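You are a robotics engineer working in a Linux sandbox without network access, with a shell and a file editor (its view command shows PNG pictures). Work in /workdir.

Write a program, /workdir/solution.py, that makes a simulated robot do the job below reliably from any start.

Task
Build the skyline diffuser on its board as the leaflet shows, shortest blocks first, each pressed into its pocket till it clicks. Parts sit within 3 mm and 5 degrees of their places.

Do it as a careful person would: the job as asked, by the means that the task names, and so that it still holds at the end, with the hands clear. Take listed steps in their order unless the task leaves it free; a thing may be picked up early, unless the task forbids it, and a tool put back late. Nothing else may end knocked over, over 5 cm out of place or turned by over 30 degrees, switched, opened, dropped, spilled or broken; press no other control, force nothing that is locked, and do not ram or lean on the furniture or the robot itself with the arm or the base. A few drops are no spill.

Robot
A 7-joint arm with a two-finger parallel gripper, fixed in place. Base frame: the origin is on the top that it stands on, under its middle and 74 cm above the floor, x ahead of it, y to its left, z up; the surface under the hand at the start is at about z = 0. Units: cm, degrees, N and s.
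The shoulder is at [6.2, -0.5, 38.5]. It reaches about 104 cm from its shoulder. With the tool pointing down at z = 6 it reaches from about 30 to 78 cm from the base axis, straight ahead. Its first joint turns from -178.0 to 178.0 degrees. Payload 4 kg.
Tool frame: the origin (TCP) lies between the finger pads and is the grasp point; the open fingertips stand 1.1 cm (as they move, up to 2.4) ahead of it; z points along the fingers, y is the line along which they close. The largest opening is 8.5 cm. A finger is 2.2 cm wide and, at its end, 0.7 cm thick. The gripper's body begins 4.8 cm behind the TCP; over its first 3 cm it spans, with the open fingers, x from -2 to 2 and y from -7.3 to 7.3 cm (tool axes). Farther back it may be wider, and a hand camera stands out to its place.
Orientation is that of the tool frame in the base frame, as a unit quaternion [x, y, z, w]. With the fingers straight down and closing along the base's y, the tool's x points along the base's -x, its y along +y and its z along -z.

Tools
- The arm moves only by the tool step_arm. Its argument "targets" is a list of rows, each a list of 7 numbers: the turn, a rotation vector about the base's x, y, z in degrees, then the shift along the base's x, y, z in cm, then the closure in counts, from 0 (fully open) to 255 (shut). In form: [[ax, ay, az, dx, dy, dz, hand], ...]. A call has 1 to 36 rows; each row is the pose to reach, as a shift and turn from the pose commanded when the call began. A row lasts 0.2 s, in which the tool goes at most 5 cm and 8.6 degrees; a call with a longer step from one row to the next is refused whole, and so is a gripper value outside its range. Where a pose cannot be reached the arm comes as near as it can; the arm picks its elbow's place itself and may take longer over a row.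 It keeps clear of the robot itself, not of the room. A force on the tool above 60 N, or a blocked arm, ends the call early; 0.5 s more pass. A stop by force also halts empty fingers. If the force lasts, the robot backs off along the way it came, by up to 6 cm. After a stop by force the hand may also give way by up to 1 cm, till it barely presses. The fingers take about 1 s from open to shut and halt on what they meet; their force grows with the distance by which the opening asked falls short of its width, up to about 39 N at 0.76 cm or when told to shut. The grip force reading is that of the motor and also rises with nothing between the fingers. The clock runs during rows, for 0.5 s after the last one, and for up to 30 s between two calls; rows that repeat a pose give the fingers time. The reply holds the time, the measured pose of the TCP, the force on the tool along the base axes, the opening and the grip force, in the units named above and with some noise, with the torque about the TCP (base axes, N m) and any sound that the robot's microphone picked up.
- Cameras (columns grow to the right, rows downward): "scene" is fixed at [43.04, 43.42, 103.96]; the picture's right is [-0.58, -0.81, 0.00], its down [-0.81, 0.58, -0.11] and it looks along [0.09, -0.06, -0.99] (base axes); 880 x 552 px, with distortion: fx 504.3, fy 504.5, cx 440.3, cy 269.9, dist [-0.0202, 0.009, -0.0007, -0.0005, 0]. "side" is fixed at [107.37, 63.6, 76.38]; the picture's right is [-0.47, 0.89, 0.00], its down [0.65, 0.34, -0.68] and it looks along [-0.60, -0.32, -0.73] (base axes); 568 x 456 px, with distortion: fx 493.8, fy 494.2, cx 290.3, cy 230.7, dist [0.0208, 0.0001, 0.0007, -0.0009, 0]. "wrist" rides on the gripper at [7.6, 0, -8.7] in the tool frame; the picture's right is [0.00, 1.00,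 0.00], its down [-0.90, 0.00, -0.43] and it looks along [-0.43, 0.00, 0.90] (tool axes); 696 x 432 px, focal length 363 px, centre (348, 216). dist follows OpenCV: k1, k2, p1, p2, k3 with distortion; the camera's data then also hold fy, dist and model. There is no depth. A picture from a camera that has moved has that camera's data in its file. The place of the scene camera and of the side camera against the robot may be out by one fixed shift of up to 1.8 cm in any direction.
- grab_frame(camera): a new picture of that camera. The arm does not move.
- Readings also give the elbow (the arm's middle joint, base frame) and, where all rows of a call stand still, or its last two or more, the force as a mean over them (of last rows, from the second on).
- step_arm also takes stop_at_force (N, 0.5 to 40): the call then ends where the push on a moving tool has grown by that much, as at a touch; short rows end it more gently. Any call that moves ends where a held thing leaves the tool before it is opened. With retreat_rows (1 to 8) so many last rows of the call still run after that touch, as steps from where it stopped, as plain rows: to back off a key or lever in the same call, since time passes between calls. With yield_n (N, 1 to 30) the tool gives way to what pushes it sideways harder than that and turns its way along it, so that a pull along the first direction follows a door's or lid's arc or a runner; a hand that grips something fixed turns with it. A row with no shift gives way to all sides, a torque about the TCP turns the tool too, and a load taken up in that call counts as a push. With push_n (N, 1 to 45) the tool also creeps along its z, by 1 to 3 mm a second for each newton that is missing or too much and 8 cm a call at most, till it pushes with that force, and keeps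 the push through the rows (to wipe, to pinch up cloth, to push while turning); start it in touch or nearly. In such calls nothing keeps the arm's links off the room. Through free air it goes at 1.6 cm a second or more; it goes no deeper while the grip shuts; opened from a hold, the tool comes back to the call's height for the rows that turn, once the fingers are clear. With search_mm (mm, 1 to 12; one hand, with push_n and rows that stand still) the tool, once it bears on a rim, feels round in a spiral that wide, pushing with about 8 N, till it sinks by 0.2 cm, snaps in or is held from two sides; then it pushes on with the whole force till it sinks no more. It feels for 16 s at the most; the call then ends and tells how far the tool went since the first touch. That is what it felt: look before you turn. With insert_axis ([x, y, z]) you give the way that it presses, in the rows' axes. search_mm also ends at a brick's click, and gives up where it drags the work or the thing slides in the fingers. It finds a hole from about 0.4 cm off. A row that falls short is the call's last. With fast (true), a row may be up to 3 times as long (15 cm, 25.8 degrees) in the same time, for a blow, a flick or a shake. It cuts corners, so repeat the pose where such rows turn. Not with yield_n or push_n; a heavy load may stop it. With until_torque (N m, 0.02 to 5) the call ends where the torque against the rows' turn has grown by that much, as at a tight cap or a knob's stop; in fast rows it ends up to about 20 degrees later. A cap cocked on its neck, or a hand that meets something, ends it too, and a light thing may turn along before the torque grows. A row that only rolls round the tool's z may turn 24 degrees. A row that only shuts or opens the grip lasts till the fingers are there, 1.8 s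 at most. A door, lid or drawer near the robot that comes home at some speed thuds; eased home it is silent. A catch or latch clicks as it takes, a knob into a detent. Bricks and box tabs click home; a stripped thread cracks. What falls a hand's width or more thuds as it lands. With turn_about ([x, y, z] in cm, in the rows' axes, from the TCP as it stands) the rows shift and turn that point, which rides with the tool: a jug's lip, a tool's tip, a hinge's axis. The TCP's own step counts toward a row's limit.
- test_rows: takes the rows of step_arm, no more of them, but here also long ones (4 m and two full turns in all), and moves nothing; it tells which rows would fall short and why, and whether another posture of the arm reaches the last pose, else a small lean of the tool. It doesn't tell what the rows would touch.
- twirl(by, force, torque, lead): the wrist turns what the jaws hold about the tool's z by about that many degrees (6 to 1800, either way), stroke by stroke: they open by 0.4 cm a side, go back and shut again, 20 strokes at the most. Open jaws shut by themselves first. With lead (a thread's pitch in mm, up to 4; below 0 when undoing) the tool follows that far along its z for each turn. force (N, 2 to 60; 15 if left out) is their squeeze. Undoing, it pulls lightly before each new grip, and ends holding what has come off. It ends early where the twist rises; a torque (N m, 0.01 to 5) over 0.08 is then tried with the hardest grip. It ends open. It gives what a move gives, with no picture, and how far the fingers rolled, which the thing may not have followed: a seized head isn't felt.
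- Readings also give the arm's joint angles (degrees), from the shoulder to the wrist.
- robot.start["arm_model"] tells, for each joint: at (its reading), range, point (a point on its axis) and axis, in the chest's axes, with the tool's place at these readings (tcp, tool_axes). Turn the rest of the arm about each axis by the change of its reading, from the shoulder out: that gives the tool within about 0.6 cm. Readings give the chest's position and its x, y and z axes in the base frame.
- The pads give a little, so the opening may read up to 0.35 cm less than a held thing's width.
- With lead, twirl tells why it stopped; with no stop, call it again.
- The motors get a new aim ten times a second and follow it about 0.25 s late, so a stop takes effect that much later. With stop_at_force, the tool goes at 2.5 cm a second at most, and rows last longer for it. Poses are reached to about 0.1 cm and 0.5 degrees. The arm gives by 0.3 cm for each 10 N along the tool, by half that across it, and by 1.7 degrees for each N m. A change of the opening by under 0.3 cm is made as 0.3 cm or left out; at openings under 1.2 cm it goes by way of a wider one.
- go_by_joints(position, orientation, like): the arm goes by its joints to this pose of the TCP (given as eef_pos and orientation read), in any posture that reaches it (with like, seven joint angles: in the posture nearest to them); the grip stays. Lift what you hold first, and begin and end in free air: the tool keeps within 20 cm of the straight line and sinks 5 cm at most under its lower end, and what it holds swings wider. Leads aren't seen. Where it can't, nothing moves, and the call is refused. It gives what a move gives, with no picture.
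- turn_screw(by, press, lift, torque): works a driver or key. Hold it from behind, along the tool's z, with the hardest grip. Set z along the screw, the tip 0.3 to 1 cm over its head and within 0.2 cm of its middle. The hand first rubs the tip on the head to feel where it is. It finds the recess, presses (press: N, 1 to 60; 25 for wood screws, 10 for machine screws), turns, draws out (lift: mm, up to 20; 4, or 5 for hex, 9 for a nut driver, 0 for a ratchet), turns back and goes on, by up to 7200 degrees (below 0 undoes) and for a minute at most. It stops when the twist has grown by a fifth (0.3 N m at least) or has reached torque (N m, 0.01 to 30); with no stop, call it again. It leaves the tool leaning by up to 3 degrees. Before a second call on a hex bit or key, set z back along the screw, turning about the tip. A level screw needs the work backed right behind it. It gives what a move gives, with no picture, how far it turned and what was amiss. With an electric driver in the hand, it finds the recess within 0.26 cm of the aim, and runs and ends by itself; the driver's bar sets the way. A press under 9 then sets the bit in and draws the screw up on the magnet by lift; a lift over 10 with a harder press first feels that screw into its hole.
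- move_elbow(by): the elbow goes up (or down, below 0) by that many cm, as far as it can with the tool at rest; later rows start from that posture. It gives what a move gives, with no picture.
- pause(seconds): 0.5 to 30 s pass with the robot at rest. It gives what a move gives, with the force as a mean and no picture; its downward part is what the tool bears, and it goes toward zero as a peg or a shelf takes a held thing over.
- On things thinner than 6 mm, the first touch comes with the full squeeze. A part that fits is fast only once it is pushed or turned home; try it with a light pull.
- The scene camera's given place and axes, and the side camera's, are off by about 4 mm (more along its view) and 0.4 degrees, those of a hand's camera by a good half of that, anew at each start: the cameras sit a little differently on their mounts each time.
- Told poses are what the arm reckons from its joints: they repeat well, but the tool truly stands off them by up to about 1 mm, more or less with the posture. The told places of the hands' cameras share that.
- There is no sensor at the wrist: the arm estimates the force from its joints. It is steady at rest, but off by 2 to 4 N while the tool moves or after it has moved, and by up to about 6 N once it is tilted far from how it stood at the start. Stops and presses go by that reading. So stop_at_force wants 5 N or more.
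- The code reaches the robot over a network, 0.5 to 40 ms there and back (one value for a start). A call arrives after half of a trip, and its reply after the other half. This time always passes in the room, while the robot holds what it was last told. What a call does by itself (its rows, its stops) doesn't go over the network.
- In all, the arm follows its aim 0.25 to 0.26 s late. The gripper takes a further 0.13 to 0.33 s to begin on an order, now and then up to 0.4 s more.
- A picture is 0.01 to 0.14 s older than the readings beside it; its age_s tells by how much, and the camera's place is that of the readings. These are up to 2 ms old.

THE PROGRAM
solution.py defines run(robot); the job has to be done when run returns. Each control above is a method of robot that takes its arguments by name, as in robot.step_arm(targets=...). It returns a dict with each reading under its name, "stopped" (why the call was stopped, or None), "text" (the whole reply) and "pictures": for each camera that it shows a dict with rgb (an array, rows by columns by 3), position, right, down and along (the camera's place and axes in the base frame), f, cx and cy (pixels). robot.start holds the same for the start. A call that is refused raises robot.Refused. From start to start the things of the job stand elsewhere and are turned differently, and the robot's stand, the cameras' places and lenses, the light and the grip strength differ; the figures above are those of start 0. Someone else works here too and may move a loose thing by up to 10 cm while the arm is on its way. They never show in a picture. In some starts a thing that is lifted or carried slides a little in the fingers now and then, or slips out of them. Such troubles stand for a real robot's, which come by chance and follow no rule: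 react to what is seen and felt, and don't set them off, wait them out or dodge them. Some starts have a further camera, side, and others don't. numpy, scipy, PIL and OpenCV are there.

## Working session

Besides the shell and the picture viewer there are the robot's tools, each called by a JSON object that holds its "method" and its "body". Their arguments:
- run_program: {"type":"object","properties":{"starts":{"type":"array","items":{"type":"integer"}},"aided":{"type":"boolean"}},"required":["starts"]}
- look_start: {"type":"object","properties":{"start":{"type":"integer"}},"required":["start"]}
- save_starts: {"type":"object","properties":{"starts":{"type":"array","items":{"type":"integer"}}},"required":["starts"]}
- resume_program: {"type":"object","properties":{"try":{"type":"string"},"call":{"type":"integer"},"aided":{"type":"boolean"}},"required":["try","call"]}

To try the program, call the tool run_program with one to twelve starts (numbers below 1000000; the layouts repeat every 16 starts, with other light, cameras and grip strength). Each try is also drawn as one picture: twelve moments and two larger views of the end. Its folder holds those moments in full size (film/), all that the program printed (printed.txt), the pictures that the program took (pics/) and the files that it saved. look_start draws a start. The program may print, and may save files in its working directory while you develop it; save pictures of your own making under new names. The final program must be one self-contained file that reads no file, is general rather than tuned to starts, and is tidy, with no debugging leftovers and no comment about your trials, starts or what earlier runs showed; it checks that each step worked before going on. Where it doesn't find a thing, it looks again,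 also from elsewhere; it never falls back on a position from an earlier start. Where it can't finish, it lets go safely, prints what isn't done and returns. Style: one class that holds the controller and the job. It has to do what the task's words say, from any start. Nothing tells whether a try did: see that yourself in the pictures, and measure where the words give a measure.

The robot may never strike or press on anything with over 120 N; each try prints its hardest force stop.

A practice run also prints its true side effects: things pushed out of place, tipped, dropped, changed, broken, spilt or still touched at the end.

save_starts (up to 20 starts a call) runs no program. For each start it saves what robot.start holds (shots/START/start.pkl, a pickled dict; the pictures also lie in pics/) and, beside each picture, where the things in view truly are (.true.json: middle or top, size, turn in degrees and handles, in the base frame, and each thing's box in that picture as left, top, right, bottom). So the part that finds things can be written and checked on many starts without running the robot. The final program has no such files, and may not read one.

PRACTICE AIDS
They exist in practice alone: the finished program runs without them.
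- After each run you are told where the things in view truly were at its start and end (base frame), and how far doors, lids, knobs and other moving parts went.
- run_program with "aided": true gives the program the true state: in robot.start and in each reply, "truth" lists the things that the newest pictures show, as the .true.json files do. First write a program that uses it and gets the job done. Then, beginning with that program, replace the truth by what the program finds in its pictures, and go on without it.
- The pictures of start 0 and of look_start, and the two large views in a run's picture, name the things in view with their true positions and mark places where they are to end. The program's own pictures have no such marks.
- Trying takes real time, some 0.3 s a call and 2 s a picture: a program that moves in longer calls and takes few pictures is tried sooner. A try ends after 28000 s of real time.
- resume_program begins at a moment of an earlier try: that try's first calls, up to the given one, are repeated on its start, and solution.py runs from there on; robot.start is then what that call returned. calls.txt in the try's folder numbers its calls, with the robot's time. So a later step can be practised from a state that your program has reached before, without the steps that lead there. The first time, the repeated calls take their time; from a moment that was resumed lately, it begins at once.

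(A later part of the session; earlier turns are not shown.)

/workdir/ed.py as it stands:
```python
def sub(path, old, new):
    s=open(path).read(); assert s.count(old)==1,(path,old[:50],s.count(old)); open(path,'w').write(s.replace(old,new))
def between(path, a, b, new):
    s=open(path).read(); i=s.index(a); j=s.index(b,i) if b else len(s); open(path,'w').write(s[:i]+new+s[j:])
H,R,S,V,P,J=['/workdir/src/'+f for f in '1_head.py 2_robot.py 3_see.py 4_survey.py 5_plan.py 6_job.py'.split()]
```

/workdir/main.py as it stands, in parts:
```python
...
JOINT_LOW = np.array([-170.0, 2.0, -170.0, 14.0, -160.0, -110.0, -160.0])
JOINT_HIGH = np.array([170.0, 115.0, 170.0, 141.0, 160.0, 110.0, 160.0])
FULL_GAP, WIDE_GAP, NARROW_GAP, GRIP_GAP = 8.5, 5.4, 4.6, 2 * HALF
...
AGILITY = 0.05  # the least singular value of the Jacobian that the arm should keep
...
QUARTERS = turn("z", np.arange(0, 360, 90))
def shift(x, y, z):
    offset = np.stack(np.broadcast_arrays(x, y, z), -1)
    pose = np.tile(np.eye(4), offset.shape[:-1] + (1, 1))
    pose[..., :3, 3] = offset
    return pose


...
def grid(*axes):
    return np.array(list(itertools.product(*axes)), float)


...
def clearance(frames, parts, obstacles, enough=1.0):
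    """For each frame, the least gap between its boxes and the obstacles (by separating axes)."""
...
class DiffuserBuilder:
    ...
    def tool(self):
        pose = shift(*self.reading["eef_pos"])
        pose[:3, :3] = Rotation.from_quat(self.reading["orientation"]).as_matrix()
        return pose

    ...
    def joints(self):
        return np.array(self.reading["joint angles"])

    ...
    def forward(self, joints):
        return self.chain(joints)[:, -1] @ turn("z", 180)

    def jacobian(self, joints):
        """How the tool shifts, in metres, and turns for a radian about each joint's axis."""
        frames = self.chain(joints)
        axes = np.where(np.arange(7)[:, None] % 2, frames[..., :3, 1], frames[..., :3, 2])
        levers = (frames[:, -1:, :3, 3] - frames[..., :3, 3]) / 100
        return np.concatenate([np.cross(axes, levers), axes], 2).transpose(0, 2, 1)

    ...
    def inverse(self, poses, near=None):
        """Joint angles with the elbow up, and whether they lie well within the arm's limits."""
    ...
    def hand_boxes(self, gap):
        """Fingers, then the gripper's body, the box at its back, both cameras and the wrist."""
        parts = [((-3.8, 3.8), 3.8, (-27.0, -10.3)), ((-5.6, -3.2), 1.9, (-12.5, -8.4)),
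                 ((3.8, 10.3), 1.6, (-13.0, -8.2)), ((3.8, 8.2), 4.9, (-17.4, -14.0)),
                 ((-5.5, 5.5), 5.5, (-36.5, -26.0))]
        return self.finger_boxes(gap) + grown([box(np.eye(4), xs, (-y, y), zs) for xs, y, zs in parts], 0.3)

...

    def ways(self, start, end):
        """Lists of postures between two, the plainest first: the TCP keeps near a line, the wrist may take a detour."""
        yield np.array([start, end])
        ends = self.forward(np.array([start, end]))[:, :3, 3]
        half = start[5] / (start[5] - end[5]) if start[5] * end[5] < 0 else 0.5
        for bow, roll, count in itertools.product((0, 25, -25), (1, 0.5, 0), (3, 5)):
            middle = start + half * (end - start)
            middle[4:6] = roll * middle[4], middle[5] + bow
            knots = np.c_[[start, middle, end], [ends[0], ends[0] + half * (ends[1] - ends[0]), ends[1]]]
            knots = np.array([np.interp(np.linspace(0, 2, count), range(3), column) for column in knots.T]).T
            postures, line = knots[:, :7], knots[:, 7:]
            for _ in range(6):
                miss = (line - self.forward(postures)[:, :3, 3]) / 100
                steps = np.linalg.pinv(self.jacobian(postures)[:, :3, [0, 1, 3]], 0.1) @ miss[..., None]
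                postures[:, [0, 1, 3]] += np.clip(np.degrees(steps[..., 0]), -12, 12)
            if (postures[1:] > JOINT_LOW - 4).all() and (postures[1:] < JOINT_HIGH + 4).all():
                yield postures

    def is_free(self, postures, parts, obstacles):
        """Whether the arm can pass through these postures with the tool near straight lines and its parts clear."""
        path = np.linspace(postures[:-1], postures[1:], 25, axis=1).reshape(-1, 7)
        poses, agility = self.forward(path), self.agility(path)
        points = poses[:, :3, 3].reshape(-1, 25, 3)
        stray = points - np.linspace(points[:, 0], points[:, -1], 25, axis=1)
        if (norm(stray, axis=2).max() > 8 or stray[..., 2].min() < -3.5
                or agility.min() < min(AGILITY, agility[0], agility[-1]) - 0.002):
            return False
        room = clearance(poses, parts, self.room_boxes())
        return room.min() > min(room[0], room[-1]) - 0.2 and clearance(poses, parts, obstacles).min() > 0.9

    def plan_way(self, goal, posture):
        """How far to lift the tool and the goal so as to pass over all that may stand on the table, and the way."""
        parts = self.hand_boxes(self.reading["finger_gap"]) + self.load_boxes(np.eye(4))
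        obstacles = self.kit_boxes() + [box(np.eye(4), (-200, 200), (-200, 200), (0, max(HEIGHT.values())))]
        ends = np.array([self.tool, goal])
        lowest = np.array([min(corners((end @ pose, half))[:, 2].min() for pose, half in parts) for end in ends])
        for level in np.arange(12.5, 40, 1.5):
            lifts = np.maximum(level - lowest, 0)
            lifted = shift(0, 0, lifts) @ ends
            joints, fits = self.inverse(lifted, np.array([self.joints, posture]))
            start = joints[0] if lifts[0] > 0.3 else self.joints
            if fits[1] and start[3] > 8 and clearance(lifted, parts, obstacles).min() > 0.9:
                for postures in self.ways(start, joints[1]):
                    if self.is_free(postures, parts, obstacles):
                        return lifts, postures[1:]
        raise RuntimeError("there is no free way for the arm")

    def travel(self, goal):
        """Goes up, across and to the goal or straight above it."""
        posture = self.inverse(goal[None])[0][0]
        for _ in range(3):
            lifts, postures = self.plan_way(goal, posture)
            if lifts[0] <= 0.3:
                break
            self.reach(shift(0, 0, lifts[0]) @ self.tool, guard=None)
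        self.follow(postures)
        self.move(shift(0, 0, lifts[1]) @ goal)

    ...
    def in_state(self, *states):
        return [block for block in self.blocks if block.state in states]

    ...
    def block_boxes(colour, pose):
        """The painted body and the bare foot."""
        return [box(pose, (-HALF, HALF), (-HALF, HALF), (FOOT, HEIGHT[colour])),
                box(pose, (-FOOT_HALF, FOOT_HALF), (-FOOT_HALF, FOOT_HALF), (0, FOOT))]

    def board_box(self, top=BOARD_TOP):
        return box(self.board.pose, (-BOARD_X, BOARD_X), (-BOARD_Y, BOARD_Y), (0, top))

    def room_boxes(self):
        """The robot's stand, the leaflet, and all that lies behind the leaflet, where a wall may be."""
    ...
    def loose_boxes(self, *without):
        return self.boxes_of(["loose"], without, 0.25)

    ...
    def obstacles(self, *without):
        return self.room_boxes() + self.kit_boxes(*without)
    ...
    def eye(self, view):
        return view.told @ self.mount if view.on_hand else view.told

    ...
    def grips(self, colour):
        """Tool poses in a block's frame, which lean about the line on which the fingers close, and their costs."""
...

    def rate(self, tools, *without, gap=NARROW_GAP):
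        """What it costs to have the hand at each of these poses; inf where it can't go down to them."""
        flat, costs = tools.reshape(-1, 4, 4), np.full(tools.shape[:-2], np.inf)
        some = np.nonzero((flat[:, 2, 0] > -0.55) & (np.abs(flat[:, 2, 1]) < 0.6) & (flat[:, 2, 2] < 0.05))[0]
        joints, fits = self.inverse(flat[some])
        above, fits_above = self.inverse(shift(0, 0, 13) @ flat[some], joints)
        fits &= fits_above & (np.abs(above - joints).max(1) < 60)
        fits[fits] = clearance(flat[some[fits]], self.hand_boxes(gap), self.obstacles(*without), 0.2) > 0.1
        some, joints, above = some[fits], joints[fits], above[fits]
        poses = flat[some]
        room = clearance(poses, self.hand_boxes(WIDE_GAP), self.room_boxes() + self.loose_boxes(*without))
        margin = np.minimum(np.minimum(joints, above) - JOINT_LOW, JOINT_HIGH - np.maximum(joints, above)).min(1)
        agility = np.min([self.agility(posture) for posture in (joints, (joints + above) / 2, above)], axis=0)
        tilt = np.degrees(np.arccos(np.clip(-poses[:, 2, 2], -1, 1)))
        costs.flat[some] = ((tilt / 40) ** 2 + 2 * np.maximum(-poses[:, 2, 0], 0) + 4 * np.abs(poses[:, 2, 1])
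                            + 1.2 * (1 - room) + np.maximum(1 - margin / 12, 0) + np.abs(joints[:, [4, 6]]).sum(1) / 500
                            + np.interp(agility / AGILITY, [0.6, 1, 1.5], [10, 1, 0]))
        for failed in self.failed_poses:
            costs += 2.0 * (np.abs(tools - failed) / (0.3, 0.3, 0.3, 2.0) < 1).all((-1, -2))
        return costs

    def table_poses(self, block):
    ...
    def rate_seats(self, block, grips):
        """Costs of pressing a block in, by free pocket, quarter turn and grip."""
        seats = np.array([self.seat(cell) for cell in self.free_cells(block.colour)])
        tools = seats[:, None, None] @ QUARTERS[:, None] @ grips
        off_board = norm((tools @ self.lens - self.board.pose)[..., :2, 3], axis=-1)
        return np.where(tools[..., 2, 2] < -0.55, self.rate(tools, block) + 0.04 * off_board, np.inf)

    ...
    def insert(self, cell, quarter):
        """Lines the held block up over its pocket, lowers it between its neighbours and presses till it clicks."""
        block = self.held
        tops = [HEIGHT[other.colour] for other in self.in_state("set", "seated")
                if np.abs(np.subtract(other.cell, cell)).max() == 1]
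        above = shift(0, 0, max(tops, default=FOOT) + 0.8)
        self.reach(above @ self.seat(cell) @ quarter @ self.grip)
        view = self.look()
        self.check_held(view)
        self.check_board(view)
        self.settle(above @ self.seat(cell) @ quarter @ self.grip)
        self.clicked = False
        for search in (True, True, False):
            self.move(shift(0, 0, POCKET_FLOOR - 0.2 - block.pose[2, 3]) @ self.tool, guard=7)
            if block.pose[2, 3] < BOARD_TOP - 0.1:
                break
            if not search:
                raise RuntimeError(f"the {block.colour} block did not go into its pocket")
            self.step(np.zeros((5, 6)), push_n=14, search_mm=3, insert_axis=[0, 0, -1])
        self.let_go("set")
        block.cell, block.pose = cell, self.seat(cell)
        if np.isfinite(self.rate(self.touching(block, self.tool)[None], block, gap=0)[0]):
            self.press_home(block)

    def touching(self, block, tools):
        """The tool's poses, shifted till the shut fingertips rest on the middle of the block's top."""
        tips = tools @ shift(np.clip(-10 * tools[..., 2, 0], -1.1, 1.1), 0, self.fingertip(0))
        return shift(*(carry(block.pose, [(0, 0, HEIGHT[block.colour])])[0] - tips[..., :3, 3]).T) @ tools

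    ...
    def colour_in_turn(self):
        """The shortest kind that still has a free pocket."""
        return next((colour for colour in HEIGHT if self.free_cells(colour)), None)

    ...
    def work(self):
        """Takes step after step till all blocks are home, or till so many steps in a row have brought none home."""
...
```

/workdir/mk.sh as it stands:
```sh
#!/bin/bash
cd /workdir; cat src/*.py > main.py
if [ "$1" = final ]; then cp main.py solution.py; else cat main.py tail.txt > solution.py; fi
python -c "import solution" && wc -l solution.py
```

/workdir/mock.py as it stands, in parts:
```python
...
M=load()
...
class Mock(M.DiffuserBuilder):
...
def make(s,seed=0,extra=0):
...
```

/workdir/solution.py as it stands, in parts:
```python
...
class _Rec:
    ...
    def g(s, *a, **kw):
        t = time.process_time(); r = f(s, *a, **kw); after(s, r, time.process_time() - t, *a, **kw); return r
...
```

```bash
cd /workdir && cat > t15.py <<'E'
from mock import *
import io,contextlib
def why(s,postures,parts,obstacles):
    path = np.linspace(postures[:-1], postures[1:], 25, axis=1).reshape(-1, 7)
    poses, agility = s.forward(path), s.agility(path)
    points = poses[:, :3, 3].reshape(-1, 25, 3)
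    stray = points - np.linspace(points[:, 0], points[:, -1], 25, axis=1)
    room = M.clearance(poses, parts, s.room_boxes())
    return f'n{len(postures)} stray {norm(stray, axis=2).max():.1f} dip {stray[..., 2].min():.1f} ag {agility.min():.3f} ({agility[0]:.3f},{agility[-1]:.3f}) room {room.min():.1f} clr {M.clearance(poses, parts, obstacles).min():.1f}'
pw=Mock.plan_way; F=Mock.is_free
def isf(s,*a):
    s.log.append((a[0][[0,-1]].round(),why(s,*a))); return F(s,*a)
def plan(s,g,p):
    s.log=[]
    try: return pw(s,g,p)
    except RuntimeError:
        print('FAIL',s.joints.round(),s.tool[:3,3],'->',p.round(),g[:3,3],len(s.log),file=sys.stderr)
        for l in s.log[:1]: print(l[0],file=sys.stderr)
        for l in s.log[:8]+s.log[-2:]: print('   ',l[1],file=sys.stderr)
        raise KeyError
Mock.plan_way=plan; Mock.is_free=isf
for s in (0,1,5,6,7,15):
    b=make(s)
    try: b.work()
    except KeyError: pass
E
OMP_NUM_THREADS=1 python t15.py
```

```text
FAIL [ 42.  45.   0. 122. 139. -22. -33.] [26.24 28.66  7.46] -> [  96.   75.    0.  100. -128.  -63.    4.] [24.67 29.56  2.55] 19
[[  42.   34.    0.  121.  152.  -32.  -48.]
 [  96.   58.    0.  108. -131.  -68.   12.]]
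    n2 stray 39.2 dip 0.0 ag 0.116 (0.165,0.199) room 1.0 clr 1.0
    n2 stray 40.4 dip 0.0 ag 0.122 (0.171,0.201) room 1.0 clr 1.0
    n2 stray 41.7 dip 0.0 ag 0.129 (0.177,0.202) room 1.0 clr 1.0
    n2 stray 42.9 dip 0.0 ag 0.135 (0.182,0.203) room 1.0 clr 1.0
    n2 stray 44.2 dip 0.0 ag 0.142 (0.187,0.204) room 1.0 clr 1.0
    n2 stray 45.4 dip 0.0 ag 0.148 (0.191,0.206) room 1.0 clr 1.0
    n2 stray 46.6 dip 0.0 ag 0.154 (0.195,0.207) room 1.0 clr 1.0
    n2 stray 47.7 dip 0.0 ag 0.161 (0.199,0.208) room 1.0 clr 1.0
    n2 stray 55.3 dip 0.0 ag 0.198 (0.204,0.210) room 1.0 clr 1.0
    n2 stray 55.6 dip 0.0 ag 0.198 (0.202,0.209) room 1.0 clr 1.0
FAIL [-36.  48.   0. 117. 126. -28. -33.] [ 43.81 -12.84   7.51] -> [  14.   79.    0.   77. -140.  -78.   18.] [ 45.32 -10.23   2.55] 19
[[ -36.   38.    0.  117.  139.  -35.  -48.]
 [  14.   64.    0.   84. -141.  -83.   22.]]
    n2 stray 44.5 dip 0.0 ag 0.130 (0.154,0.182) room 1.0 clr 1.0
    n2 stray 45.5 dip 0.0 ag 0.136 (0.160,0.184) room 1.0 clr 1.0
    n2 stray 46.4 dip 0.0 ag 0.141 (0.166,0.184) room 1.0 clr 1.0
    n2 stray 47.3 dip 0.0 ag 0.147 (0.171,0.185) room 1.0 clr 1.0
    n2 stray 48.1 dip 0.0 ag 0.152 (0.176,0.186) room 1.0 clr 1.0
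    n2 stray 49.0 dip 0.0 ag 0.158 (0.181,0.186) room 1.0 clr 1.0
    n2 stray 49.8 dip 0.0 ag 0.163 (0.186,0.187) room 1.0 clr 1.0
    n2 stray 50.6 dip 0.0 ag 0.168 (0.190,0.187) room 1.0 clr 1.0
    n2 stray 55.3 dip 0.0 ag 0.177 (0.198,0.177) room 1.0 clr 1.0
    n2 stray 55.4 dip 0.0 ag 0.175 (0.197,0.175) room 1.0 clr 1.0
FAIL [-94.  43.   0. 141. -83.   6.  27.] [  7.66 -24.57   7.37] -> [ -26.   80.    0.  128. -105.  -48.  -31.] [  6.89 -25.01   2.55] 38
[[ -94.   27.    0.  139.  -20.   19.  -37.]
 [ -26.   59.    0.  138. -114.  -51.  -19.]]
    n2 stray 11.1 dip -7.0 ag 0.054 (0.127,0.123) room 1.0 clr -6.0
    n3 stray 8.8 dip -7.9 ag 0.031 (0.127,0.123) room 1.0 clr -6.8
    n3 stray 11.8 dip -7.9 ag 0.049 (0.127,0.123) room 1.0 clr -6.9
    n3 stray 15.2 dip -7.9 ag 0.062 (0.127,0.123) room 1.0 clr -6.9
    n2 stray 12.4 dip -7.2 ag 0.052 (0.136,0.124) room 1.0 clr -4.8
    n3 stray 8.7 dip -7.7 ag 0.028 (0.136,0.124) room 1.0 clr -5.2
    n3 stray 11.9 dip -7.6 ag 0.046 (0.136,0.124) room 1.0 clr -5.2
    n3 stray 15.4 dip -7.6 ag 0.060 (0.136,0.124) room 1.0 clr -5.2
    n2 stray 33.4 dip -1.5 ag 0.008 (0.215,0.186) room 1.0 clr 1.0
    n2 stray 34.6 dip -1.2 ag 0.009 (0.216,0.191) room 1.0 clr 1.0
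FAIL [-41.  56.   0. 137. 106. -32.  20.] [29.69  0.32  6.89] -> [  19.   65.    0.   76.   43.   59. -136.] [61.58  0.29  7.19] 130
[[ -41.   37.    0.  138.  128.  -40.   -7.]
 [  19.   56.    0.   77.   40.   66. -129.]]
    n2 stray 23.6 dip -6.2 ag 0.011 (0.116,0.165) room 1.0 clr -5.5
    n3 stray 10.8 dip -2.1 ag 0.005 (0.116,0.165) room 1.0 clr -1.2
    n5 stray 2.7 dip -0.6 ag 0.005 (0.116,0.165) room 1.0 clr 0.3
    n3 stray 5.8 dip -1.4 ag 0.037 (0.116,0.165) room 1.0 clr -0.5
    n3 stray 9.9 dip -3.2 ag 0.059 (0.116,0.165) room 1.0 clr -2.5
    n3 stray 6.5 dip -4.6 ag 0.023 (0.116,0.165) room 1.0 clr -3.9
    n5 stray 1.7 dip -1.4 ag 0.018 (0.116,0.165) room 1.0 clr -0.4
    n3 stray 9.5 dip -3.3 ag 0.014 (0.116,0.165) room 1.0 clr -2.5
    n2 stray 40.2 dip 0.0 ag 0.011 (0.214,0.136) room 1.0 clr 1.0
    n2 stray 41.2 dip 0.0 ag 0.010 (0.215,0.132) room 1.0 clr 1.0
FAIL [ -63.   42.    0.  140.    0.    2. -117.] [ 17.16 -22.42   7.32] -> [-123.   78.    0.  124.  109.  -50.   25.] [ 16.69 -24.34   2.55] 40
[[ -63.   27.    0.  138.    0.   19. -117.]
 [-123.   58.    0.  134.  117.  -54.   12.]]
    n2 stray 14.3 dip -6.3 ag 0.067 (0.166,0.139) room 1.0 clr -5.9
    n3 stray 11.1 dip -7.3 ag 0.044 (0.166,0.139) room 1.0 clr -6.6
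    n3 stray 13.4 dip -7.2 ag 0.055 (0.166,0.139) room 1.0 clr -6.5
    n3 stray 15.7 dip -7.1 ag 0.065 (0.166,0.139) room 1.0 clr -6.4
    n2 stray 15.4 dip -6.4 ag 0.063 (0.169,0.140) room 1.0 clr -4.4
    n3 stray 10.6 dip -7.0 ag 0.038 (0.169,0.140) room 1.0 clr -4.8
    n3 stray 13.3 dip -6.8 ag 0.052 (0.169,0.140) room 1.0 clr -4.6
    n3 stray 16.0 dip -6.7 ag 0.063 (0.169,0.140) room 1.0 clr -4.5
    n2 stray 35.0 dip -1.1 ag 0.010 (0.216,0.196) room 1.0 clr 1.0
    n2 stray 36.1 dip -0.8 ag 0.010 (0.216,0.200) room 1.0 clr 1.0
FAIL [ -2.  42.   0. 140.   0.   2.  62.] [31.38 -0.66  7.3 ] -> [-58.  80.   0. 127. 100. -51.  31.] [33.84  0.21  2.55] 41
[[ -2.  27.   0. 138.   0.  19.  62.]
 [-58.  59.   0. 137. 108. -54.  18.]]
    n2 stray 13.3 dip -6.8 ag 0.072 (0.166,0.125) room 1.0 clr -6.1
    n3 stray 10.5 dip -7.7 ag 0.051 (0.166,0.125) room 1.0 clr -6.8
    n3 stray 12.6 dip -7.6 ag 0.061 (0.166,0.125) room 1.0 clr -6.8
    n3 stray 14.8 dip -7.7 ag 0.069 (0.166,0.125) room 1.0 clr -6.9
    n2 stray 14.3 dip -6.9 ag 0.067 (0.169,0.125) room 1.0 clr -4.8
    n3 stray 10.0 dip -7.4 ag 0.044 (0.169,0.125) room 1.0 clr -5.2
    n3 stray 12.5 dip -7.3 ag 0.057 (0.169,0.125) room 1.0 clr -5.1
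    n3 stray 15.0 dip -7.3 ag 0.067 (0.169,0.125) room 1.0 clr -5.1
    n2 stray 33.7 dip -0.9 ag 0.010 (0.216,0.186) room 1.0 clr 1.0
    n2 stray 34.9 dip -0.7 ag 0.009 (0.215,0.191) room 1.0 clr 1.0
```

```bash
cd /workdir && python - <<'E'
from ed import *
between(R,'    def ways(self, start, end):','    def is_free','''    def ways(self, start, end, count, straight):
        """Lists of so many postures from start to end, with ever wider detours of the wrist round its singularity."""
        ends = self.forward(np.array([start, end]))[:, :3, 3]
        half = start[5] / (start[5] - end[5]) if start[5] * end[5] < 0 else 0.5
        for bow, roll in itertools.product((0, 25, -25), (1, 0.5, 0)) if count > 2 else [(0, 1)]:
            middle = start + half * (end - start)
            middle[4:6] = roll * middle[4], middle[5] + bow
            knots = np.c_[[start, middle, end], [ends[0], ends[0] + half * (ends[1] - ends[0]), ends[1]]]
            knots = np.array([np.interp(np.linspace(0, 2, count), range(3), column) for column in knots.T]).T
            postures, line = knots[:, :7], knots[:, 7:]
            for _ in range(6 if straight else 0):
                miss = (line - self.forward(postures)[:, :3, 3]) / 100
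                steps = np.linalg.pinv(self.jacobian(postures)[:, :3, [0, 1, 3]], 0.1) @ miss[..., None]
                postures[:, [0, 1, 3]] += np.clip(np.degrees(steps[..., 0]), -12, 12)
            if (postures[1:] > JOINT_LOW - 4).all() and (postures[1:] < JOINT_HIGH + 4).all():
                yield postures

''')
between(R,'        for level in np.arange(12.5, 40, 1.5):','    def travel','''        for count, straight, highest in ((2, False, 18), (3, True, 19), (5, True, 22), (5, False, 31), (9, False, 42)):
            for level in np.arange(12.5, highest, 1.5 if count == 2 else 3):
                lifts = np.maximum(level - lowest, 0)
                lifted = shift(0, 0, lifts) @ ends
                joints, fits = self.inverse(lifted, np.array([self.joints, posture]))
                start = joints[0] if lifts[0] > 0.3 else self.joints
                if fits[1] and start[3] > 8 and clearance(lifted, parts, obstacles).min() > 0.9:
                    for postures in self.ways(start, joints[1], count, straight):
                        if self.is_free(postures, parts, obstacles):
                            return lifts, postures[1:]
        raise RuntimeError("there is no free way for the arm")

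''')
between(P,'    def rate(self, tools','        for failed in','''    def rate(self, tools, *without, gap=NARROW_GAP):
        """What it costs to have the hand at each of these poses; inf where it can't go down to them."""
        flat, costs = tools.reshape(-1, 4, 4), np.full(tools.shape[:-2], np.inf)
        some = np.nonzero((flat[:, 2, 0] > -0.55) & (np.abs(flat[:, 2, 1]) < 0.6) & (flat[:, 2, 2] < 0.05))[0]
        joints, fits = self.inverse(flat[some])
        column = [joints]
        for lift in (4, 8, 13):
            joints, fits_above = self.inverse(shift(0, 0, lift) @ flat[some], column[-1])
            fits &= fits_above & (np.abs(joints - column[-1]).max(1) < 30)
            column.append(joints)
        fits[fits] = clearance(flat[some[fits]], self.hand_boxes(gap), self.obstacles(*without), 0.2) > 0.1
        poses, column = flat[some[fits]], np.array(column)[:, fits]
        room = clearance(poses, self.hand_boxes(WIDE_GAP), self.room_boxes() + self.loose_boxes(*without))
        margin = np.minimum(column - JOINT_LOW, JOINT_HIGH - column).min((0, 2))
        agility = np.min([self.agility(joints) for joints in column], axis=0)
        tilt = np.degrees(np.arccos(np.clip(-poses[:, 2, 2], -1, 1)))
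        costs.flat[some[fits]] = ((tilt / 40) ** 2 + 2 * np.maximum(-poses[:, 2, 0], 0) + 4 * np.abs(poses[:, 2, 1])
                                  + 1.2 * (1 - room) + np.maximum(1 - margin / 12, 0)
                                  + np.sum((column[-1][:, [4, 6]] / (100, 280)) ** 2, axis=1)
                                  + np.interp(agility / AGILITY, [0.6, 1, 1.5], [10, 1, 0]))
''')
sub(P,"tools[..., 2, 2] < -0.55","tools[..., 2, 2] < -0.45")
sub(J,"        if np.isfinite(self.rate(self.touching(block, self.tool)[None], block, gap=0)[0]):","        if self.tool[2, 2] < -0.75 and np.isfinite(self.rate(self.touching(block, self.tool)[None], block, gap=0)[0]):")
E
(OMP_NUM_THREADS=1 timeout 550 python mock.py 0 [0] 'range(8)' > a.txt & OMP_NUM_THREADS=1 timeout 550 python mock.py 0 [0] 'range(8,16)' >b.txt; wait); cat a.txt b.txt
```

```text
0 0 15 7s  y y y y38>38 t t0>Tl0 t60~4~4>30 t15>Tl15 t30>60~2 r r r r23>23 b b b15>15 b8>8  
1 0 15 4s  y y y23>23 y15~4~4>15 t t8>8 t30~4~2>30 r r r8>8 r15>Tl15 r30>60~2 b b15>15 b b  
2 0 15 6s  y y y15>15 y30>30 t t t8>8 r r r8>8 r23>Tl23 r60~2>30 b15>15 b8>8 b8>8 b30~2~4>60~2  
3 0 15 3s  y y y30~2>30 t0>Tu0 y t t8>8 t r r8>8 r15>15 r23>23 b b8>8 b b  
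4 0 15 4s  y y y23~4~2>23 b8>Tu8 y8>8 t t t r r r15>15 r23>23 b b b b8>8  
5 0 15 7s  y8>8 y8>8 y y t t15>Tl15 t60~4~4>30 b8>Tu8 t0>Tl0 t30~4>60~4 r r r15>15 r30>30 b b b b  
6 0 15 4s  y y y y38~4>38 t t15>15 t60~2~4>30 r r r r15>15 b b8>8 b b8>8  (1, {'Looking again: there is no free way for the arm.'})
7 0 15 9s  y8>8 y y15>15 y68~4>Tu68 y0~4>0 t b0>Tu0 t30~2>60~2 t0>Tl0 t60~4~4>30 r r r8>8 r8>Tl8 r60>30 b8>8 b b b30~2>60~2  (1, {'Looking again: there is no free way for the arm.'})
8 0 15 3s  y y y15>15 y15>15 t8>8 t23>23 b0>Tu0 t r r r8>8 r15>15 b b b23>23 b  
9 0 15 3s  y y15>15 y r0>Tu0 y8>8 t t8>8 t15>15 r r r23>23 r b b b b23>23  
10 0 15 3s  y y y15>15 y t t t8>8 r r r b15>Tu15 r15>15 b b b b  
11 0 15 4s  y y8>8 y8>8 b8>Tu8 y8>8 t t b0>Tu0 t r r r r15>15 b b8>8 b b  
12 0 15 4s  y8>8 y y y t t t r r8>8 r15>15 r23>23 b b b8>8 b30>60~2  
13 0 15 2s  y y8>8 y30>30 y t8>8 t t8>8 r r r15>15 r23>23 b b b8>8 b  
14 0 15 3s  y8>8 y y y23>23 t t8>8 t30>60~2 r r r15>15 r38~2>38 b b b b15>15  
15 0 15 8s  y y8>8 y b15>Tu15 y15>15 t t0>Tl0 t30~2>60~2 b0>Tu0 t0>Tl0 t60~4~4>30 r r8>8 r8>8 r15>15 b b b b  (1, {'Looking again: there is no free way for the arm.'})
```

```bash
cd /workdir && sed -i 's/for s in (0,1,5,6,7,15)/for s in (6,7,15)/; s/s.log\[:8\]+s.log\[-2:\]/s.log[:1]+s.log[-5:]/' t15.py && OMP_NUM_THREADS=1 python t15.py
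```

```text
FAIL [-93.  74.   0. 129. 114. -48.  24.] [ 26.3  -12.46   5.55] -> [ 8. 58.  0. 82. 40. 50. 56.] [62.   -7.84 10.14] 189
[[-93.  57.   0. 136. 121. -52.  13.]
 [  8.  49.   0.  81.  36.  58.  64.]]
    n2 stray 29.7 dip -14.3 ag 0.018 (0.136,0.169) room -6.6 clr -8.1
    n9 stray 1.7 dip -1.1 ag 0.029 (0.198,0.127) room -12.4 clr 1.0
    n9 stray 2.3 dip -1.3 ag 0.059 (0.198,0.127) room -13.3 clr 1.0
    n9 stray 1.1 dip -0.5 ag 0.022 (0.198,0.127) room -1.3 clr 1.0
    n9 stray 0.9 dip -0.8 ag 0.065 (0.198,0.127) room -3.5 clr 1.0
    n9 stray 1.5 dip -1.0 ag 0.097 (0.198,0.127) room -11.6 clr 1.0
FAIL [-123.   74.    0.  127.  110.  -50.   23.] [ 16.69 -24.34   5.55] -> [-61.  61.   0.  73.   8.  74.  12.] [ 23.71 -40.92   9.74] 153
[[-123.   57.    0.  134.  117.  -54.   12.]
 [ -61.   53.    0.   72.    8.   84.   13.]]
    n2 stray 33.8 dip -15.0 ag 0.031 (0.140,0.162) room -8.5 clr -8.4
    n9 stray 1.3 dip -0.8 ag 0.036 (0.176,0.137) room -12.5 clr 1.0
    n9 stray 1.8 dip -0.8 ag 0.070 (0.176,0.137) room -12.3 clr 1.0
    n9 stray 1.5 dip -1.0 ag 0.035 (0.176,0.137) room -14.0 clr 1.0
    n9 stray 0.9 dip -0.8 ag 0.090 (0.176,0.137) room -13.0 clr 1.0
    n9 stray 1.1 dip -0.8 ag 0.132 (0.176,0.137) room -20.1 clr 1.0
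FAIL [-58.  75.   0. 130. 101. -51.  29.] [33.84  0.21  5.55] -> [-24.  61.   0.  80. -31.  58. -41.] [56.63 -7.35  7.24] 184
[[-58.  58.   0. 138. 108. -54.  17.]
 [-24.  52.   0.  80. -29.  66. -46.]]
    n2 stray 33.3 dip -14.4 ag 0.069 (0.125,0.171) room -8.3 clr -8.5
    n9 stray 1.7 dip -0.8 ag 0.038 (0.193,0.133) room -13.1 clr 1.0
    n9 stray 2.1 dip -0.8 ag 0.056 (0.193,0.133) room -11.9 clr 1.0
    n9 stray 1.7 dip -1.2 ag 0.059 (0.193,0.133) room -9.9 clr 1.0
    n9 stray 1.3 dip -0.9 ag 0.086 (0.193,0.133) room -9.5 clr 1.0
    n9 stray 1.3 dip -0.8 ag 0.096 (0.193,0.133) room -12.9 clr 1.0
```

```bash
cd /workdir && python - <<'E'
from ed import *
between(R,'    def ways(self, start, end, count, straight):','    def is_free','''    def ways(self, start, end, count):
        """Lists of so many postures from start to end. Few keep the TCP on a line and lead the wrist round its
        singularity; many make a random detour."""
        ends = self.forward(np.array([start, end]))[:, :3, 3]
        half = start[5] / (start[5] - end[5]) if start[5] * end[5] < 0 else 0.5
        middle = start + half * (end - start)
        detours = grid([0], [0], [0], [0], np.array([0, -0.5, -1]) * middle[4], [0, 25, -25], [0])
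        if count > 5:
            detours = self.random.normal(size=(60, 7)) * np.outer(np.linspace(0.3, 1, 60), (40, 25, 0, 30, 60, 50, 0))
        for detour in detours if count > 2 else detours[:1]:
            knots = np.c_[[start, middle + detour, end], [ends[0], ends[0] + half * (ends[1] - ends[0]), ends[1]]]
            knots = np.array([np.interp(np.linspace(0, 2, count), range(3), column) for column in knots.T]).T
            postures, line = knots[:, :7], knots[:, 7:]
            for _ in range(6 if 2 < count <= 5 else 0):
                miss = (line - self.forward(postures)[:, :3, 3]) / 100
                steps = np.linalg.pinv(self.jacobian(postures)[:, :3, [0, 1, 3]], 0.1) @ miss[..., None]
                postures[:, [0, 1, 3]] += np.clip(np.degrees(steps[..., 0]), -12, 12)
            if (postures[1:] > JOINT_LOW - 4).all() and (postures[1:] < JOINT_HIGH + 4).all():
                yield postures

''')
sub(R,"for count, straight, highest in ((2, False, 18), (3, True, 19), (5, True, 22), (5, False, 31), (9, False, 42)):","for count, highest in ((2, 18), (3, 19), (5, 28), (7, 42)):")
sub(R,"self.ways(start, joints[1], count, straight)","self.ways(start, joints[1], count)")
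E
(OMP_NUM_THREADS=1 timeout 550 python mock.py 0 [0] '[5,6,7,15]' > a.txt; OMP_NUM_THREADS=1 timeout 500 python mock.py 2 [1] >> a.txt  &  OMP_NUM_THREADS=1 timeout 500 python mock.py 2 [2] >b.txt; wait); cat a.txt b.txt
```

```text
5 0 15 8s  y8>8 y8>8 y y t t15>Tl15 t60~6~6>30 b8>Tu8 t0>Tl0 t30~4>60~4 r r r15>15 r30>30 b b b b  
6 0 15 4s  y y y y38~4>38 t t15>15 t60~2~6>30 r r r r15>15 b b8>8 b b8>8  
7 0 15 10s  y8>8 y y15>15 y68~4>Tu68 y0~4>0 t b0>Tu0 t30~2>60~2 t0>Tl0 t60~6~6>30 r r r8>8 r8>Tl8 r60>30 b8>8 b b b30~2>60~2  
15 0 15 8s  y y8>8 y b15>Tu15 y15>15 t t0>Tl0 t30~2>60~2 b0>Tu0 t0>Tl0 t60~6~6>30 r r8>8 r8>8 r15>15 b b b b  
0 1 3 4s  y y y38>38  (12, {"Looking again: the hand can't get at the yellow block."})
1 1 15 7s  y y23>23 y30>60~2 y38~2~4>Tl38 y60~4~4>30 t t8>8 t30~4~2>30 r r r8>8 r15>Tl15 r30>60~2 b b15>15 b b  
2 1 15 9s  y y y15>15 b8>Tu8 y23>23 t t t8>8 r r8>8 r30~2>60~2 b0>Tu0 r60~2~4>Tl30 r30~2~2>60~2 b15>15 b8>8 b b30~2>Tl60 b30~2~2>60~2  
3 1 3 4s  y y30~2>30 t0>Tu0 y  (12, {"Looking again: the hand can't get at the yellow block."})
4 1 15 5s  y y y23~4~2>23 b8>Tu8 y8>8 t t t8>Tl8 t60~2>30 r r r15>15 r23>23 b b b b8>8  
5 1 15 11s  y y8>8 y y0>Tl0 y60~2~4>30 t t38~4~4>Tl38 t30~2>60~2 r15>Tu15 t8>Tl8 t60~6~6>30 r r r r30>30 b b b8>8 b8>Tl8 b60~2~2>30  
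6 1 15 5s  y y y y38~4>38 t t15>15 b0>Tu0 t30~2>60~2 r r r r8>Tl8 r30>60~2 b b8>8 b b8>8  
7 1 15 10s  y8>8 y y15>15 y68~6~6>Tl23 y30>60~2 t t8>8 t8~2>Tl8 t23~2>Tu68 t8~2>8 r r r8>8 r0>Tl0 r60>30 b b8>8 b b8>Tl8 b30~2>60~2  
8 1 3 6s  y y15>15 r0>Tu0 b0>Tu0 y0>Tl0 y30>60~2  (12, {"Looking again: the hand can't get at the yellow block."})
9 1 3 2s  y8>8 y r0>Tu0 y8>8  (12, {"Looking again: the hand can't get at the yellow block."})
10 1 15 4s  y y y15>15 y8>Tl8 y30>60~2 t t t8>8 r r r8>8 b15>Tu15 r15>15 b b b b  
11 1 15 5s  y y8>8 y30~2~2>Tl30 y60~2>30 b8>Tu8 y8>8 t t b0>Tu0 t r r r r b b8>8 b b  
12 1 3 1s  y y y  (12, {"Looking again: the hand can't get at the yellow block."})
13 1 10 4s  y y8>8 y30>30 y t8>8 t t8>8 r r15>15 r60~2~2>Tl30 r30~2>60~2  (12, {"Looking again: the hand can't get at the red block."})
14 1 3 4s  y8>8 y y  (12, {"Looking again: the hand can't get at the yellow block."})
15 1 15 7s  y y8>8 y t0>Tu0 y15>15 t t0>Tl0 t30~2>60~2 t0>Tl0 t60>30 r r8>8 r15>15 r23~2>Tu68 r b b b b15>15  
0 2 3 2s  y y y  (12, {"Looking again: the hand can't get at the yellow block."})
1 2 15 5s  y y23>23 y30>60~2 y15>15 t t8>8 t8>8 r r r8>8 r15>Tl15 r30>60~2 b b15>15 b b30~2>60~2  
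2 2 15 9s  y y y15>15 y23>23 t t8>8 t r r8>8 r30~2>60~2 r30~2>Tu60 r0~2>0 b15>15 b8>8 b30~4>60~2 b0>Tl0 b60~2~4>30  
3 2 15 5s  y y y30~2>30 t0>Tu0 y t t8>8 t15>15 r8>8 r r15>15 b8>Tu8 r23~2>Tl23 r60~6~4>30 b b b b  
4 2 15 6s  y y23~6~2>23 y0>Tl0 y30~2>60~2 b8>Tu8 y8>8 t t t r r15>15 r23>23 r0>Tl0 r60~2~2>30 b b b b8>8  
5 2 15 10s  y8>8 y y b8>Tu8 y8>Tl8 y30~2>60~2 t t30>Tl30 t30~2>60~2 b8>Tu8 t23~2>Tl23 t60~6~6>30 r r r15>15 r30~2>Tu60 r8~2>8 b b b b8>8  (1, {'Looking again: there is no free way for the arm.'})
6 2 15 8s  y y y y38~4>38 t t15>15 b0>Tu0 t30~2>Tu60 t0~2>0 r r r15>15 r60~2>30 b b b8>8 b60~4~4>Tl30 b30~2>60~2  
7 2 3 4s  y8>8 y y68~4>Tu68 y0~4>0  (12, {"Looking again: the hand can't get at the yellow block."})
8 2 15 5s  y8>8 y8>8 y15>15 r0>Tu0 y8>Tl8 y30>60~2 t8>8 t23>23 b0>Tu0 t r r8>8 r15>15 r b b b23>23 b  
9 2 15 4s  y8>8 y y0>Tl0 y30>60~2 r0>Tu0 y8>8 t t t15>15 r r r23>23 r b b b b23>23  
10 2 15 7s  y y y8>8 y t t8>8 r0>Tu0 t0>Tl0 t30>60~2 r r r0>Tl0 r30>60~2 b15>Tu15 r15>15 b b b b  
11 2 15 6s  y y8>8 y8>8 b0>Tu0 t15>Tu15 y60~2~6>30 t t t r r r r15>15 b b8>8 b b8>8  
12 2 3 1s  y y y  (12, {"Looking again: the hand can't get at the yellow block."})
13 2 15 5s  y y8>8 y30>30 y t t8>Tl8 t30~2>60~2 t0>Tl0 t30~2>60~2 r r r15>15 r23>23 b b b8>8 b  
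14 2 15 5s  y8>8 y y y23>23 t t8>8 t30>60~2 r r r8>8 r8>Tl8 r60~2~2>30 b b b b30>60~2  
15 2 6 4s  y y8>8 y y23>23 t0>Tl0 t30~2>60~2 t8>Tl8 t30~2>60~2  (12, {"Looking again: the hand can't get at the teal block."})
```

```bash
cd /workdir && cat > t16.py <<'E'
from mock import *
import io,contextlib
for s,seed in eval(sys.argv[2]):
    b=make(s,seed,int(sys.argv[1])); M.PATIENCE=6
    with contextlib.redirect_stdout(io.StringIO()): b.work()
    for k in b.in_state('loose'):
        if k.colour==b.colour_in_turn():
            P=inv(b.board.pose)@k.pose; body=b.block_boxes(k.colour,np.eye(4))
            g,c=b.grips(k.colour); O=[o for o in b.in_state('loose')]
            r=b.rate(k.pose@M.QUARTERS[:,None]@g,*O)
            print(s,seed,k.colour,P[:3,3],P[:3,2],'gap board',M.clearance(k.pose[None],body,[b.board_box()],9).round(1),'room',M.clearance(k.pose[None],body,b.room_boxes(),9).round(1),'picks',np.isfinite(r).sum(),'r',round(norm(k.pose[:2,3])))
E
OMP_NUM_THREADS=1 python t16.py 2 '[(0,1),(3,1),(8,1),(9,1),(12,1),(13,1),(14,1),(0,2),(7,2),(12,2),(15,2)]'
```

```text
0 1 yellow [-12.25   9.37   3.5 ] [ 0.  0. -1.] gap board [0.7] room [8.8] picks 7 r 70
3 1 yellow [-11.28  14.5    3.5 ] [ 0.  0. -1.] gap board [2.5] room [6.2] picks 25 r 74
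8 1 yellow [ 27.97 -14.82   1.9 ] [-0.86 -0.52  0.  ] gap board [9.] room [9.] picks 12 r 37
8 1 yellow [-19.52   8.47   3.5 ] [ 0. -0. -1.] gap board [8.] room [9.] picks 2 r 84
9 1 yellow [  8.59 -14.28   1.9 ] [-0.93  0.37  0.  ] gap board [1.] room [9.] picks 0 r 50
12 1 yellow [-13.93   5.61   1.9 ] [-0.07  1.    0.  ] gap board [2.7] room [8.6] picks 0 r 75
13 1 red [-21.65   5.89   1.9 ] [0.48 0.88 0.  ] gap board [6.8] room [4.8] picks 0 r 84
14 1 yellow [-30.72 -16.36   3.5 ] [ 0. -0. -1.] gap board [9.] room [9.] picks 2 r 90
0 2 yellow [-24.68 -10.77   1.9 ] [-0.82  0.57  0.  ] gap board [9.] room [9.] picks 8 r 86
7 2 yellow [-12.5   15.58   1.9 ] [-0.35 -0.94  0.  ] gap board [2.9] room [0.3] picks 4 r 67
12 2 yellow [-12.7    6.72   1.9 ] [-0.2   0.98  0.  ] gap board [1.7] room [7.2] picks 0 r 74
15 2 teal [-11.03  -7.33   1.9 ] [-0.39  0.92  0.  ] gap board [0.1] room [9.] picks 0 r 73
```

```bash
cd /workdir && ./mk.sh
```

```text
1429 solution.py
```

{"method": "run_program", "body": {"starts": [23,31], "aided": true}}

```text
start 23: the program ran to its end; ended at 1307 s after 757 calls; force stops 0; side effects: none; picture: runs/010_start23/film.png
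truly, at the start (base frame, cm): diffuser board middle [32.2, -39.9, 2.2], turned 135.0 degrees; yellow block middle [32.8, -16.1, 1.8], turned 148.0 degrees; yellow block middle [60.0, -46.2, 1.8], turned 161.0 degrees; yellow block middle [24.6, -13.9, 1.8], turned 110.0 degrees; yellow block middle [33.8, -58.9, 1.8], turned 146.0 degrees; teal block middle [44.6, -47.8, 3.0], turned 111.0 degrees; teal block middle [10.5, -23.0, 1.9], turned 37.0 degrees; teal block middle [14.0, -38.1, 1.9], turned -39.0 degrees; red block middle [49.9, -42.8, 1.9], turned -67.0 degrees; red block middle [39.5, -53.2, 4.3], turned 137.0 degrees; red block middle [41.1, -25.3, 4.3], turned 107.0 degrees; red block middle [42.6, -63.1, 4.3], turned 125.0 degrees; black block middle [27.9, -20.7, 5.5], turned 142.0 degrees; black block middle [52.4, -55.8, 5.5], turned 141.0 degrees; black block middle [21.0, -31.9, 1.9], turned 20.0 degrees; black block middle [6.4, -30.4, 5.5], turned 110.0 degrees
truly, at the end (base frame, cm): diffuser board middle [32.3, -39.9, 2.2], turned 135.0 degrees; yellow block middle [28.9, -46.1, 5.1], turned 135.0 degrees; yellow block middle [28.9, -34.8, 5.1], turned 135.0 degrees; yellow block middle [40.2, -40.5, 5.2], turned 45.0 degrees; yellow block middle [34.5, -40.5, 5.1], turned 45.0 degrees; teal block middle [34.5, -34.8, 6.3], turned -45.0 degrees; teal block middle [23.2, -40.5, 6.3], turned -135.0 degrees; teal block middle [34.5, -46.1, 6.3], turned 135.0 degrees; red block middle [31.7, -49.0, 7.6], turned -135.0 degrees; red block middle [26.0, -37.6, 7.6], turned 135.0 degrees; red block middle [31.7, -37.6, 7.6], turned 45.0 degrees; red block middle [37.4, -37.6, 7.7], turned 135.0 degrees; black block middle [31.7, -43.3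, 8.8], turned -135.0 degrees; black block middle [26.0, -43.3, 8.8], turned -135.0 degrees; black block middle [37.4, -43.3, 8.8], turned 45.0 degrees; black block middle [31.7, -32.0, 8.8], turned 135.0 degrees
0.03] tilt 0.1/0
  board 0.93/352 moved [0.04 0.05 0.12]
  held 0.90/95 moved [-0.04  0.01 -0.03  0.  ] err [-0.17 -0.04 -0.04] tilt 0.2/0
  board 0.93/321 moved [-0.01 -0.04 -0.03]
  -> set z 3.39
    [626]  snap F=[-2.3, 5.9, 23.0]  z=14.21
  HOME (0, 0)
PICK ('black', array([ 35.33, -20.13]), 'tilt', 0, 'lean', 0) cpu 0.5 [628] t 1090.1
  loose 0.92/115 err [-0.13  0.04 -0.03] tilt 0.0/0
  loose 0.94/230 err [-0.13  0.04 -0.07] tilt 0.0/0
  PLACE (3, 3) cpu 0.0
  held 0.90/117 moved [-0.18  0.   -0.02  0.01] err [-0.22  0.21 -0.03] tilt 0.2/0
  board 0.92/418 moved [-0.01 -0.   -0.06]
  held 0.95/110 moved [-0.03  0.01  0.07  0.89] err [-0.18  0.15 -0.08] tilt 1.1/0
  board 0.90/416 moved [-0.02 -0.01  0.03]
  -> set z 3.36
    [656]  snap F=[-3.2, 5.6, 28.6]  z=16.72
  HOME (3, 3)
PICK ('black', array([ 52.4 , -55.77]), 'tilt', 8, 'lean', 8) cpu 0.4 [658] t 1134.4
  loose 1.00/106 err [-0.15  0.14 -0.05] tilt 0.0/0
  loose 1.00/212 err [-0.14  0.12 -0.09] tilt 0.0/0
  PLACE (0, 2) cpu 0.0
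  held 0.90/108 moved [ 0.09 -0.1  -0.03  0.01] err [-0.17 -0.05 -0.07] tilt 0.1/0
  board 0.86/449 moved [ 0.08  0.   -0.  ]
  held 0.89/108 moved [-0.02  0.01  0.02  0.01] err [-0.18 -0.01 -0.11] tilt 0.2/0
  board 0.85/441 moved [-0.03 -0.04 -0.01]
  -> set z 3.33
    [686]  snap F=[-2.2, 6.6, 26.5]  z=16.82
  HOME (0, 2)
PICK ('black', array([ 27.84, -20.68]), 'tilt', 0, 'lean', 0) cpu 0.3 [688] t 1182.1
  loose 0.99/115 err [-0.18  0.06 -0.05] tilt 0.0/0
  loose 0.99/230 err [-0.18  0.08 -0.09] tilt 0.0/0
  PLACE (1, 1) cpu 0.0
  held 0.92/107 moved [ 0.09 -0.13  0.32  0.  ] err [-0.17 -0.02 -0.05] tilt 0.3/0
  board 0.89/415 moved [-0.04  0.03  0.02]
  held 0.92/107 moved [0.02 0.   0.01 0.  ] err [-0.17 -0.04 -0.08] tilt 0.4/0
  board 0.90/415 moved [0.02 0.   0.03]
  -> set z 3.37
    [716]  snap F=[-3.0, 7.2, 25.1]  z=16.71
  HOME (1, 1)
PICK ('black', array([ 26.12, -29.91]), 'tilt', 30, 'lean', 60) cpu 0.4 [718] t 1232.8
  loose 1.00/99 err [-0.13  0.1   0.01] tilt 90.0/90
  loose 0.99/216 err [-0.07  0.14 -0.02] tilt 90.0/90
  PLACE (2, 0) cpu 0.0
  held 0.93/94 moved [-0.45  0.15  0.32  2.16] err [-0.09  0.11 -0.27] tilt 2.5/3
  board 0.89/71 moved [0.07 0.09 0.07]
  held 0.96/95 moved [-0.01 -0.02  0.01  0.  ] err [-0.02  0.12 -0.24] tilt 0.1/0
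  board 0.86/142 moved [0.01 0.02 0.09]
  -> set z 3.19
  board 0.95/530 moved [-0.11 -0.08 -0.16]
    [754]  snap F=[-4.0, 3.9, 22.7]  z=16.7
  HOME (2, 0)
The diffuser is built.
END t 1306.9 calls 757 seated 15

start 31: the program ran to its end; ended at 1925 s after 678 calls; force stops 1, the hardest at 60 N; side effects: none; picture: runs/010_start31/film.png
truly, at the start (base frame, cm): diffuser board middle [62.1, 0.5, 2.2], turned -176.0 degrees; yellow block middle [47.7, 16.8, 1.8], turned -71.0 degrees; yellow block middle [85.0, 9.7, 1.8], turned -179.0 degrees; yellow block middle [37.9, 7.2, 1.8], turned -170.0 degrees; yellow block middle [76.7, -14.4, 1.8], turned -174.0 degrees; teal block middle [76.0, 4.8, 3.0], turned -177.0 degrees; teal block middle [36.4, -7.4, 1.9], turned -50.0 degrees; teal block middle [44.1, -14.1, 1.9], turned -109.0 degrees; red block middle [76.8, 11.0, 4.3], turned 154.0 degrees; red block middle [76.0, -3.5, 4.3], turned 174.0 degrees; red block middle [56.0, 15.7, 4.3], turned -180.0 degrees; red block middle [82.8, -12.7, 4.3], turned -161.0 degrees; black block middle [35.1, 14.4, 5.5], turned -176.0 degrees; black block middle [83.0, 3.6, 5.5], turned 176.0 degrees; black block middle [45.4, -2.2, 5.5], turned 166.0 degrees; black block middle [36.6, -14.8, 5.5], turned 169.0 degrees
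truly, at the end (base frame, cm): diffuser board middle [62.1, 0.5, 2.2], turned -176.0 degrees; yellow block middle [56.0, 1.4, 5.1], turned -86.0 degrees; yellow block middle [64.0, 1.8, 5.2], turned -176.0 degrees; yellow block middle [67.7, 6.1, 5.1], turned -176.0 degrees; yellow block middle [64.5, -6.1, 5.1], turned -86.0 degrees; teal block middle [59.8, 5.6, 6.3], turned 4.0 degrees; teal block middle [68.2, -1.9, 6.3], turned -176.0 degrees; teal block middle [56.5, -6.3, 6.8], turned 94.0 degrees; red block middle [76.8, 11.0, 4.3], turned 154.0 degrees; red block middle [76.0, -3.5, 4.3], turned 174.0 degrees; red block middle [56.0, 15.7, 4.3], turned -180.0 degrees; red block middle [82.8, -12.7, 4.3], turned -161.0 degrees; black block middle [35.1, 14.4, 5.5], turned -176.0 degrees; black block middle [45.1, 15.6, 5.5], turned -150.0 degrees; black block middle [45.4, -2.2, 5.5], turned 166.0 degrees; black block middle [36.6, -14.8, 5.5], turned 169.0 degrees
se 0.96/230 err [-0.25  0.09 -0.01] tilt 0.1/0
  PLACE (array([44.89, 15.54,  0.  ]), np.float64(1.0)) cpu 0.2
  held 0.95/107 moved [ 0.01 -0.1  -0.1  -0.  ] err [-0.25 -0.04 -0.02] tilt 0.4/1
PICK ('teal', array([ 42.95, -16.99]), 'tilt', 0, 'lean', 90) cpu 0.2 [283] t 485.8
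  loose 0.71/116 err [-0.09  0.07  0.  ] tilt 90.0/90
  loose 0.73/230 err [-0.06  0.07  0.01] tilt 90.0/90
  PLACE (array([35.6 ,  3.86,  1.9 ]), np.float64(6.123233995736766e-17)) cpu 0.2
  held 0.84/102 moved [-0.15 -0.14 -0.01 -1.66] err [-0.22 -0.01  0.01] tilt 88.3/90
  PLACE (array([37.99, -8.14,  1.9 ]), np.float64(6.123233995736766e-17)) cpu 0.3
  held 0.88/102 moved [ 0.02  0.17 -0.02 -0.  ] err [-0.16  0.09  0.04] tilt 90.2/92
PICK ('teal', array([37.99, -8.14]), 'tilt', 60, 'lean', 30) cpu 0.3 [307] t 535.8
  loose 0.93/89 err [-0.16  0.19 -0.  ] tilt 90.0/90
  loose 0.95/181 err [-0.13  0.21 -0.02] tilt 90.0/90
  PLACE (0, 3) cpu 0.0
REFUSED go_by_joints it found no way there; nothing moved
  held 0.92/84 moved [-0.18 -0.14  0.23  2.9 ] err [-0.2  -0.04  0.16] tilt 2.8/4
  board 0.94/129 moved [ 0.12  0.03 -0.29]
  held 0.77/82 moved [-0.03  0.   -0.32  7.09] err [-0.2   0.51  0.43] tilt 7.4/6
  board 0.93/173 moved [-0.06  0.    0.43]
    [344] SEARCH   F=[-9.4, 4.5, 9.8] [-0.1, 0.66, -0.19] z=10.44
  -> set z 4.28
  board 0.84/379 moved [-0.07  0.01 -0.24]
    [356]   F=[-7.3, 1.2, 27.1]  z=12.58
    [358]   F=[-9.0, 1.5, 32.2]  z=12.57
    [360]   F=[-13.0, 1.2, 40.4]  z=12.58
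Looking again: the teal block does not sit in its pocket.
STOCK 14 views 11 cpu 71 [] t 748.9
Looking again: no teal block is to be seen.
STOCK 14 views 11 cpu 66 [] t 875.6
Looking again: no teal block is to be seen.
STOCK 14 views 11 cpu 77 [] t 1010.1
Looking again: no teal block is to be seen.
STOCK 14 views 11 cpu 72 [] t 1142.4
Looking again: no teal block is to be seen.
STOCK 14 views 11 cpu 79 [] t 1278.3
Looking again: no teal block is to be seen.
STOCK 14 views 11 cpu 93 [] t 1418.6
Looking again: no teal block is to be seen.
STOCK 14 views 11 cpu 106 [] t 1584.1
Looking again: no teal block is to be seen.
STOCK 14 views 11 cpu 94 [] t 1746.7
Looking again: no teal block is to be seen.
STOCK 14 views 11 cpu 97 [] t 1900.5
Looking again: no teal block is to be seen.
Not done: no block has clicked home in row 1, column 1; row 1, column 3; row 1, column 4; row 2, column 2; row 2, column 4; row 3, column 1; row 3, column 3; row 4, column 2; row 4, column 4.
END t 1924.6 calls 678 seated 6
```

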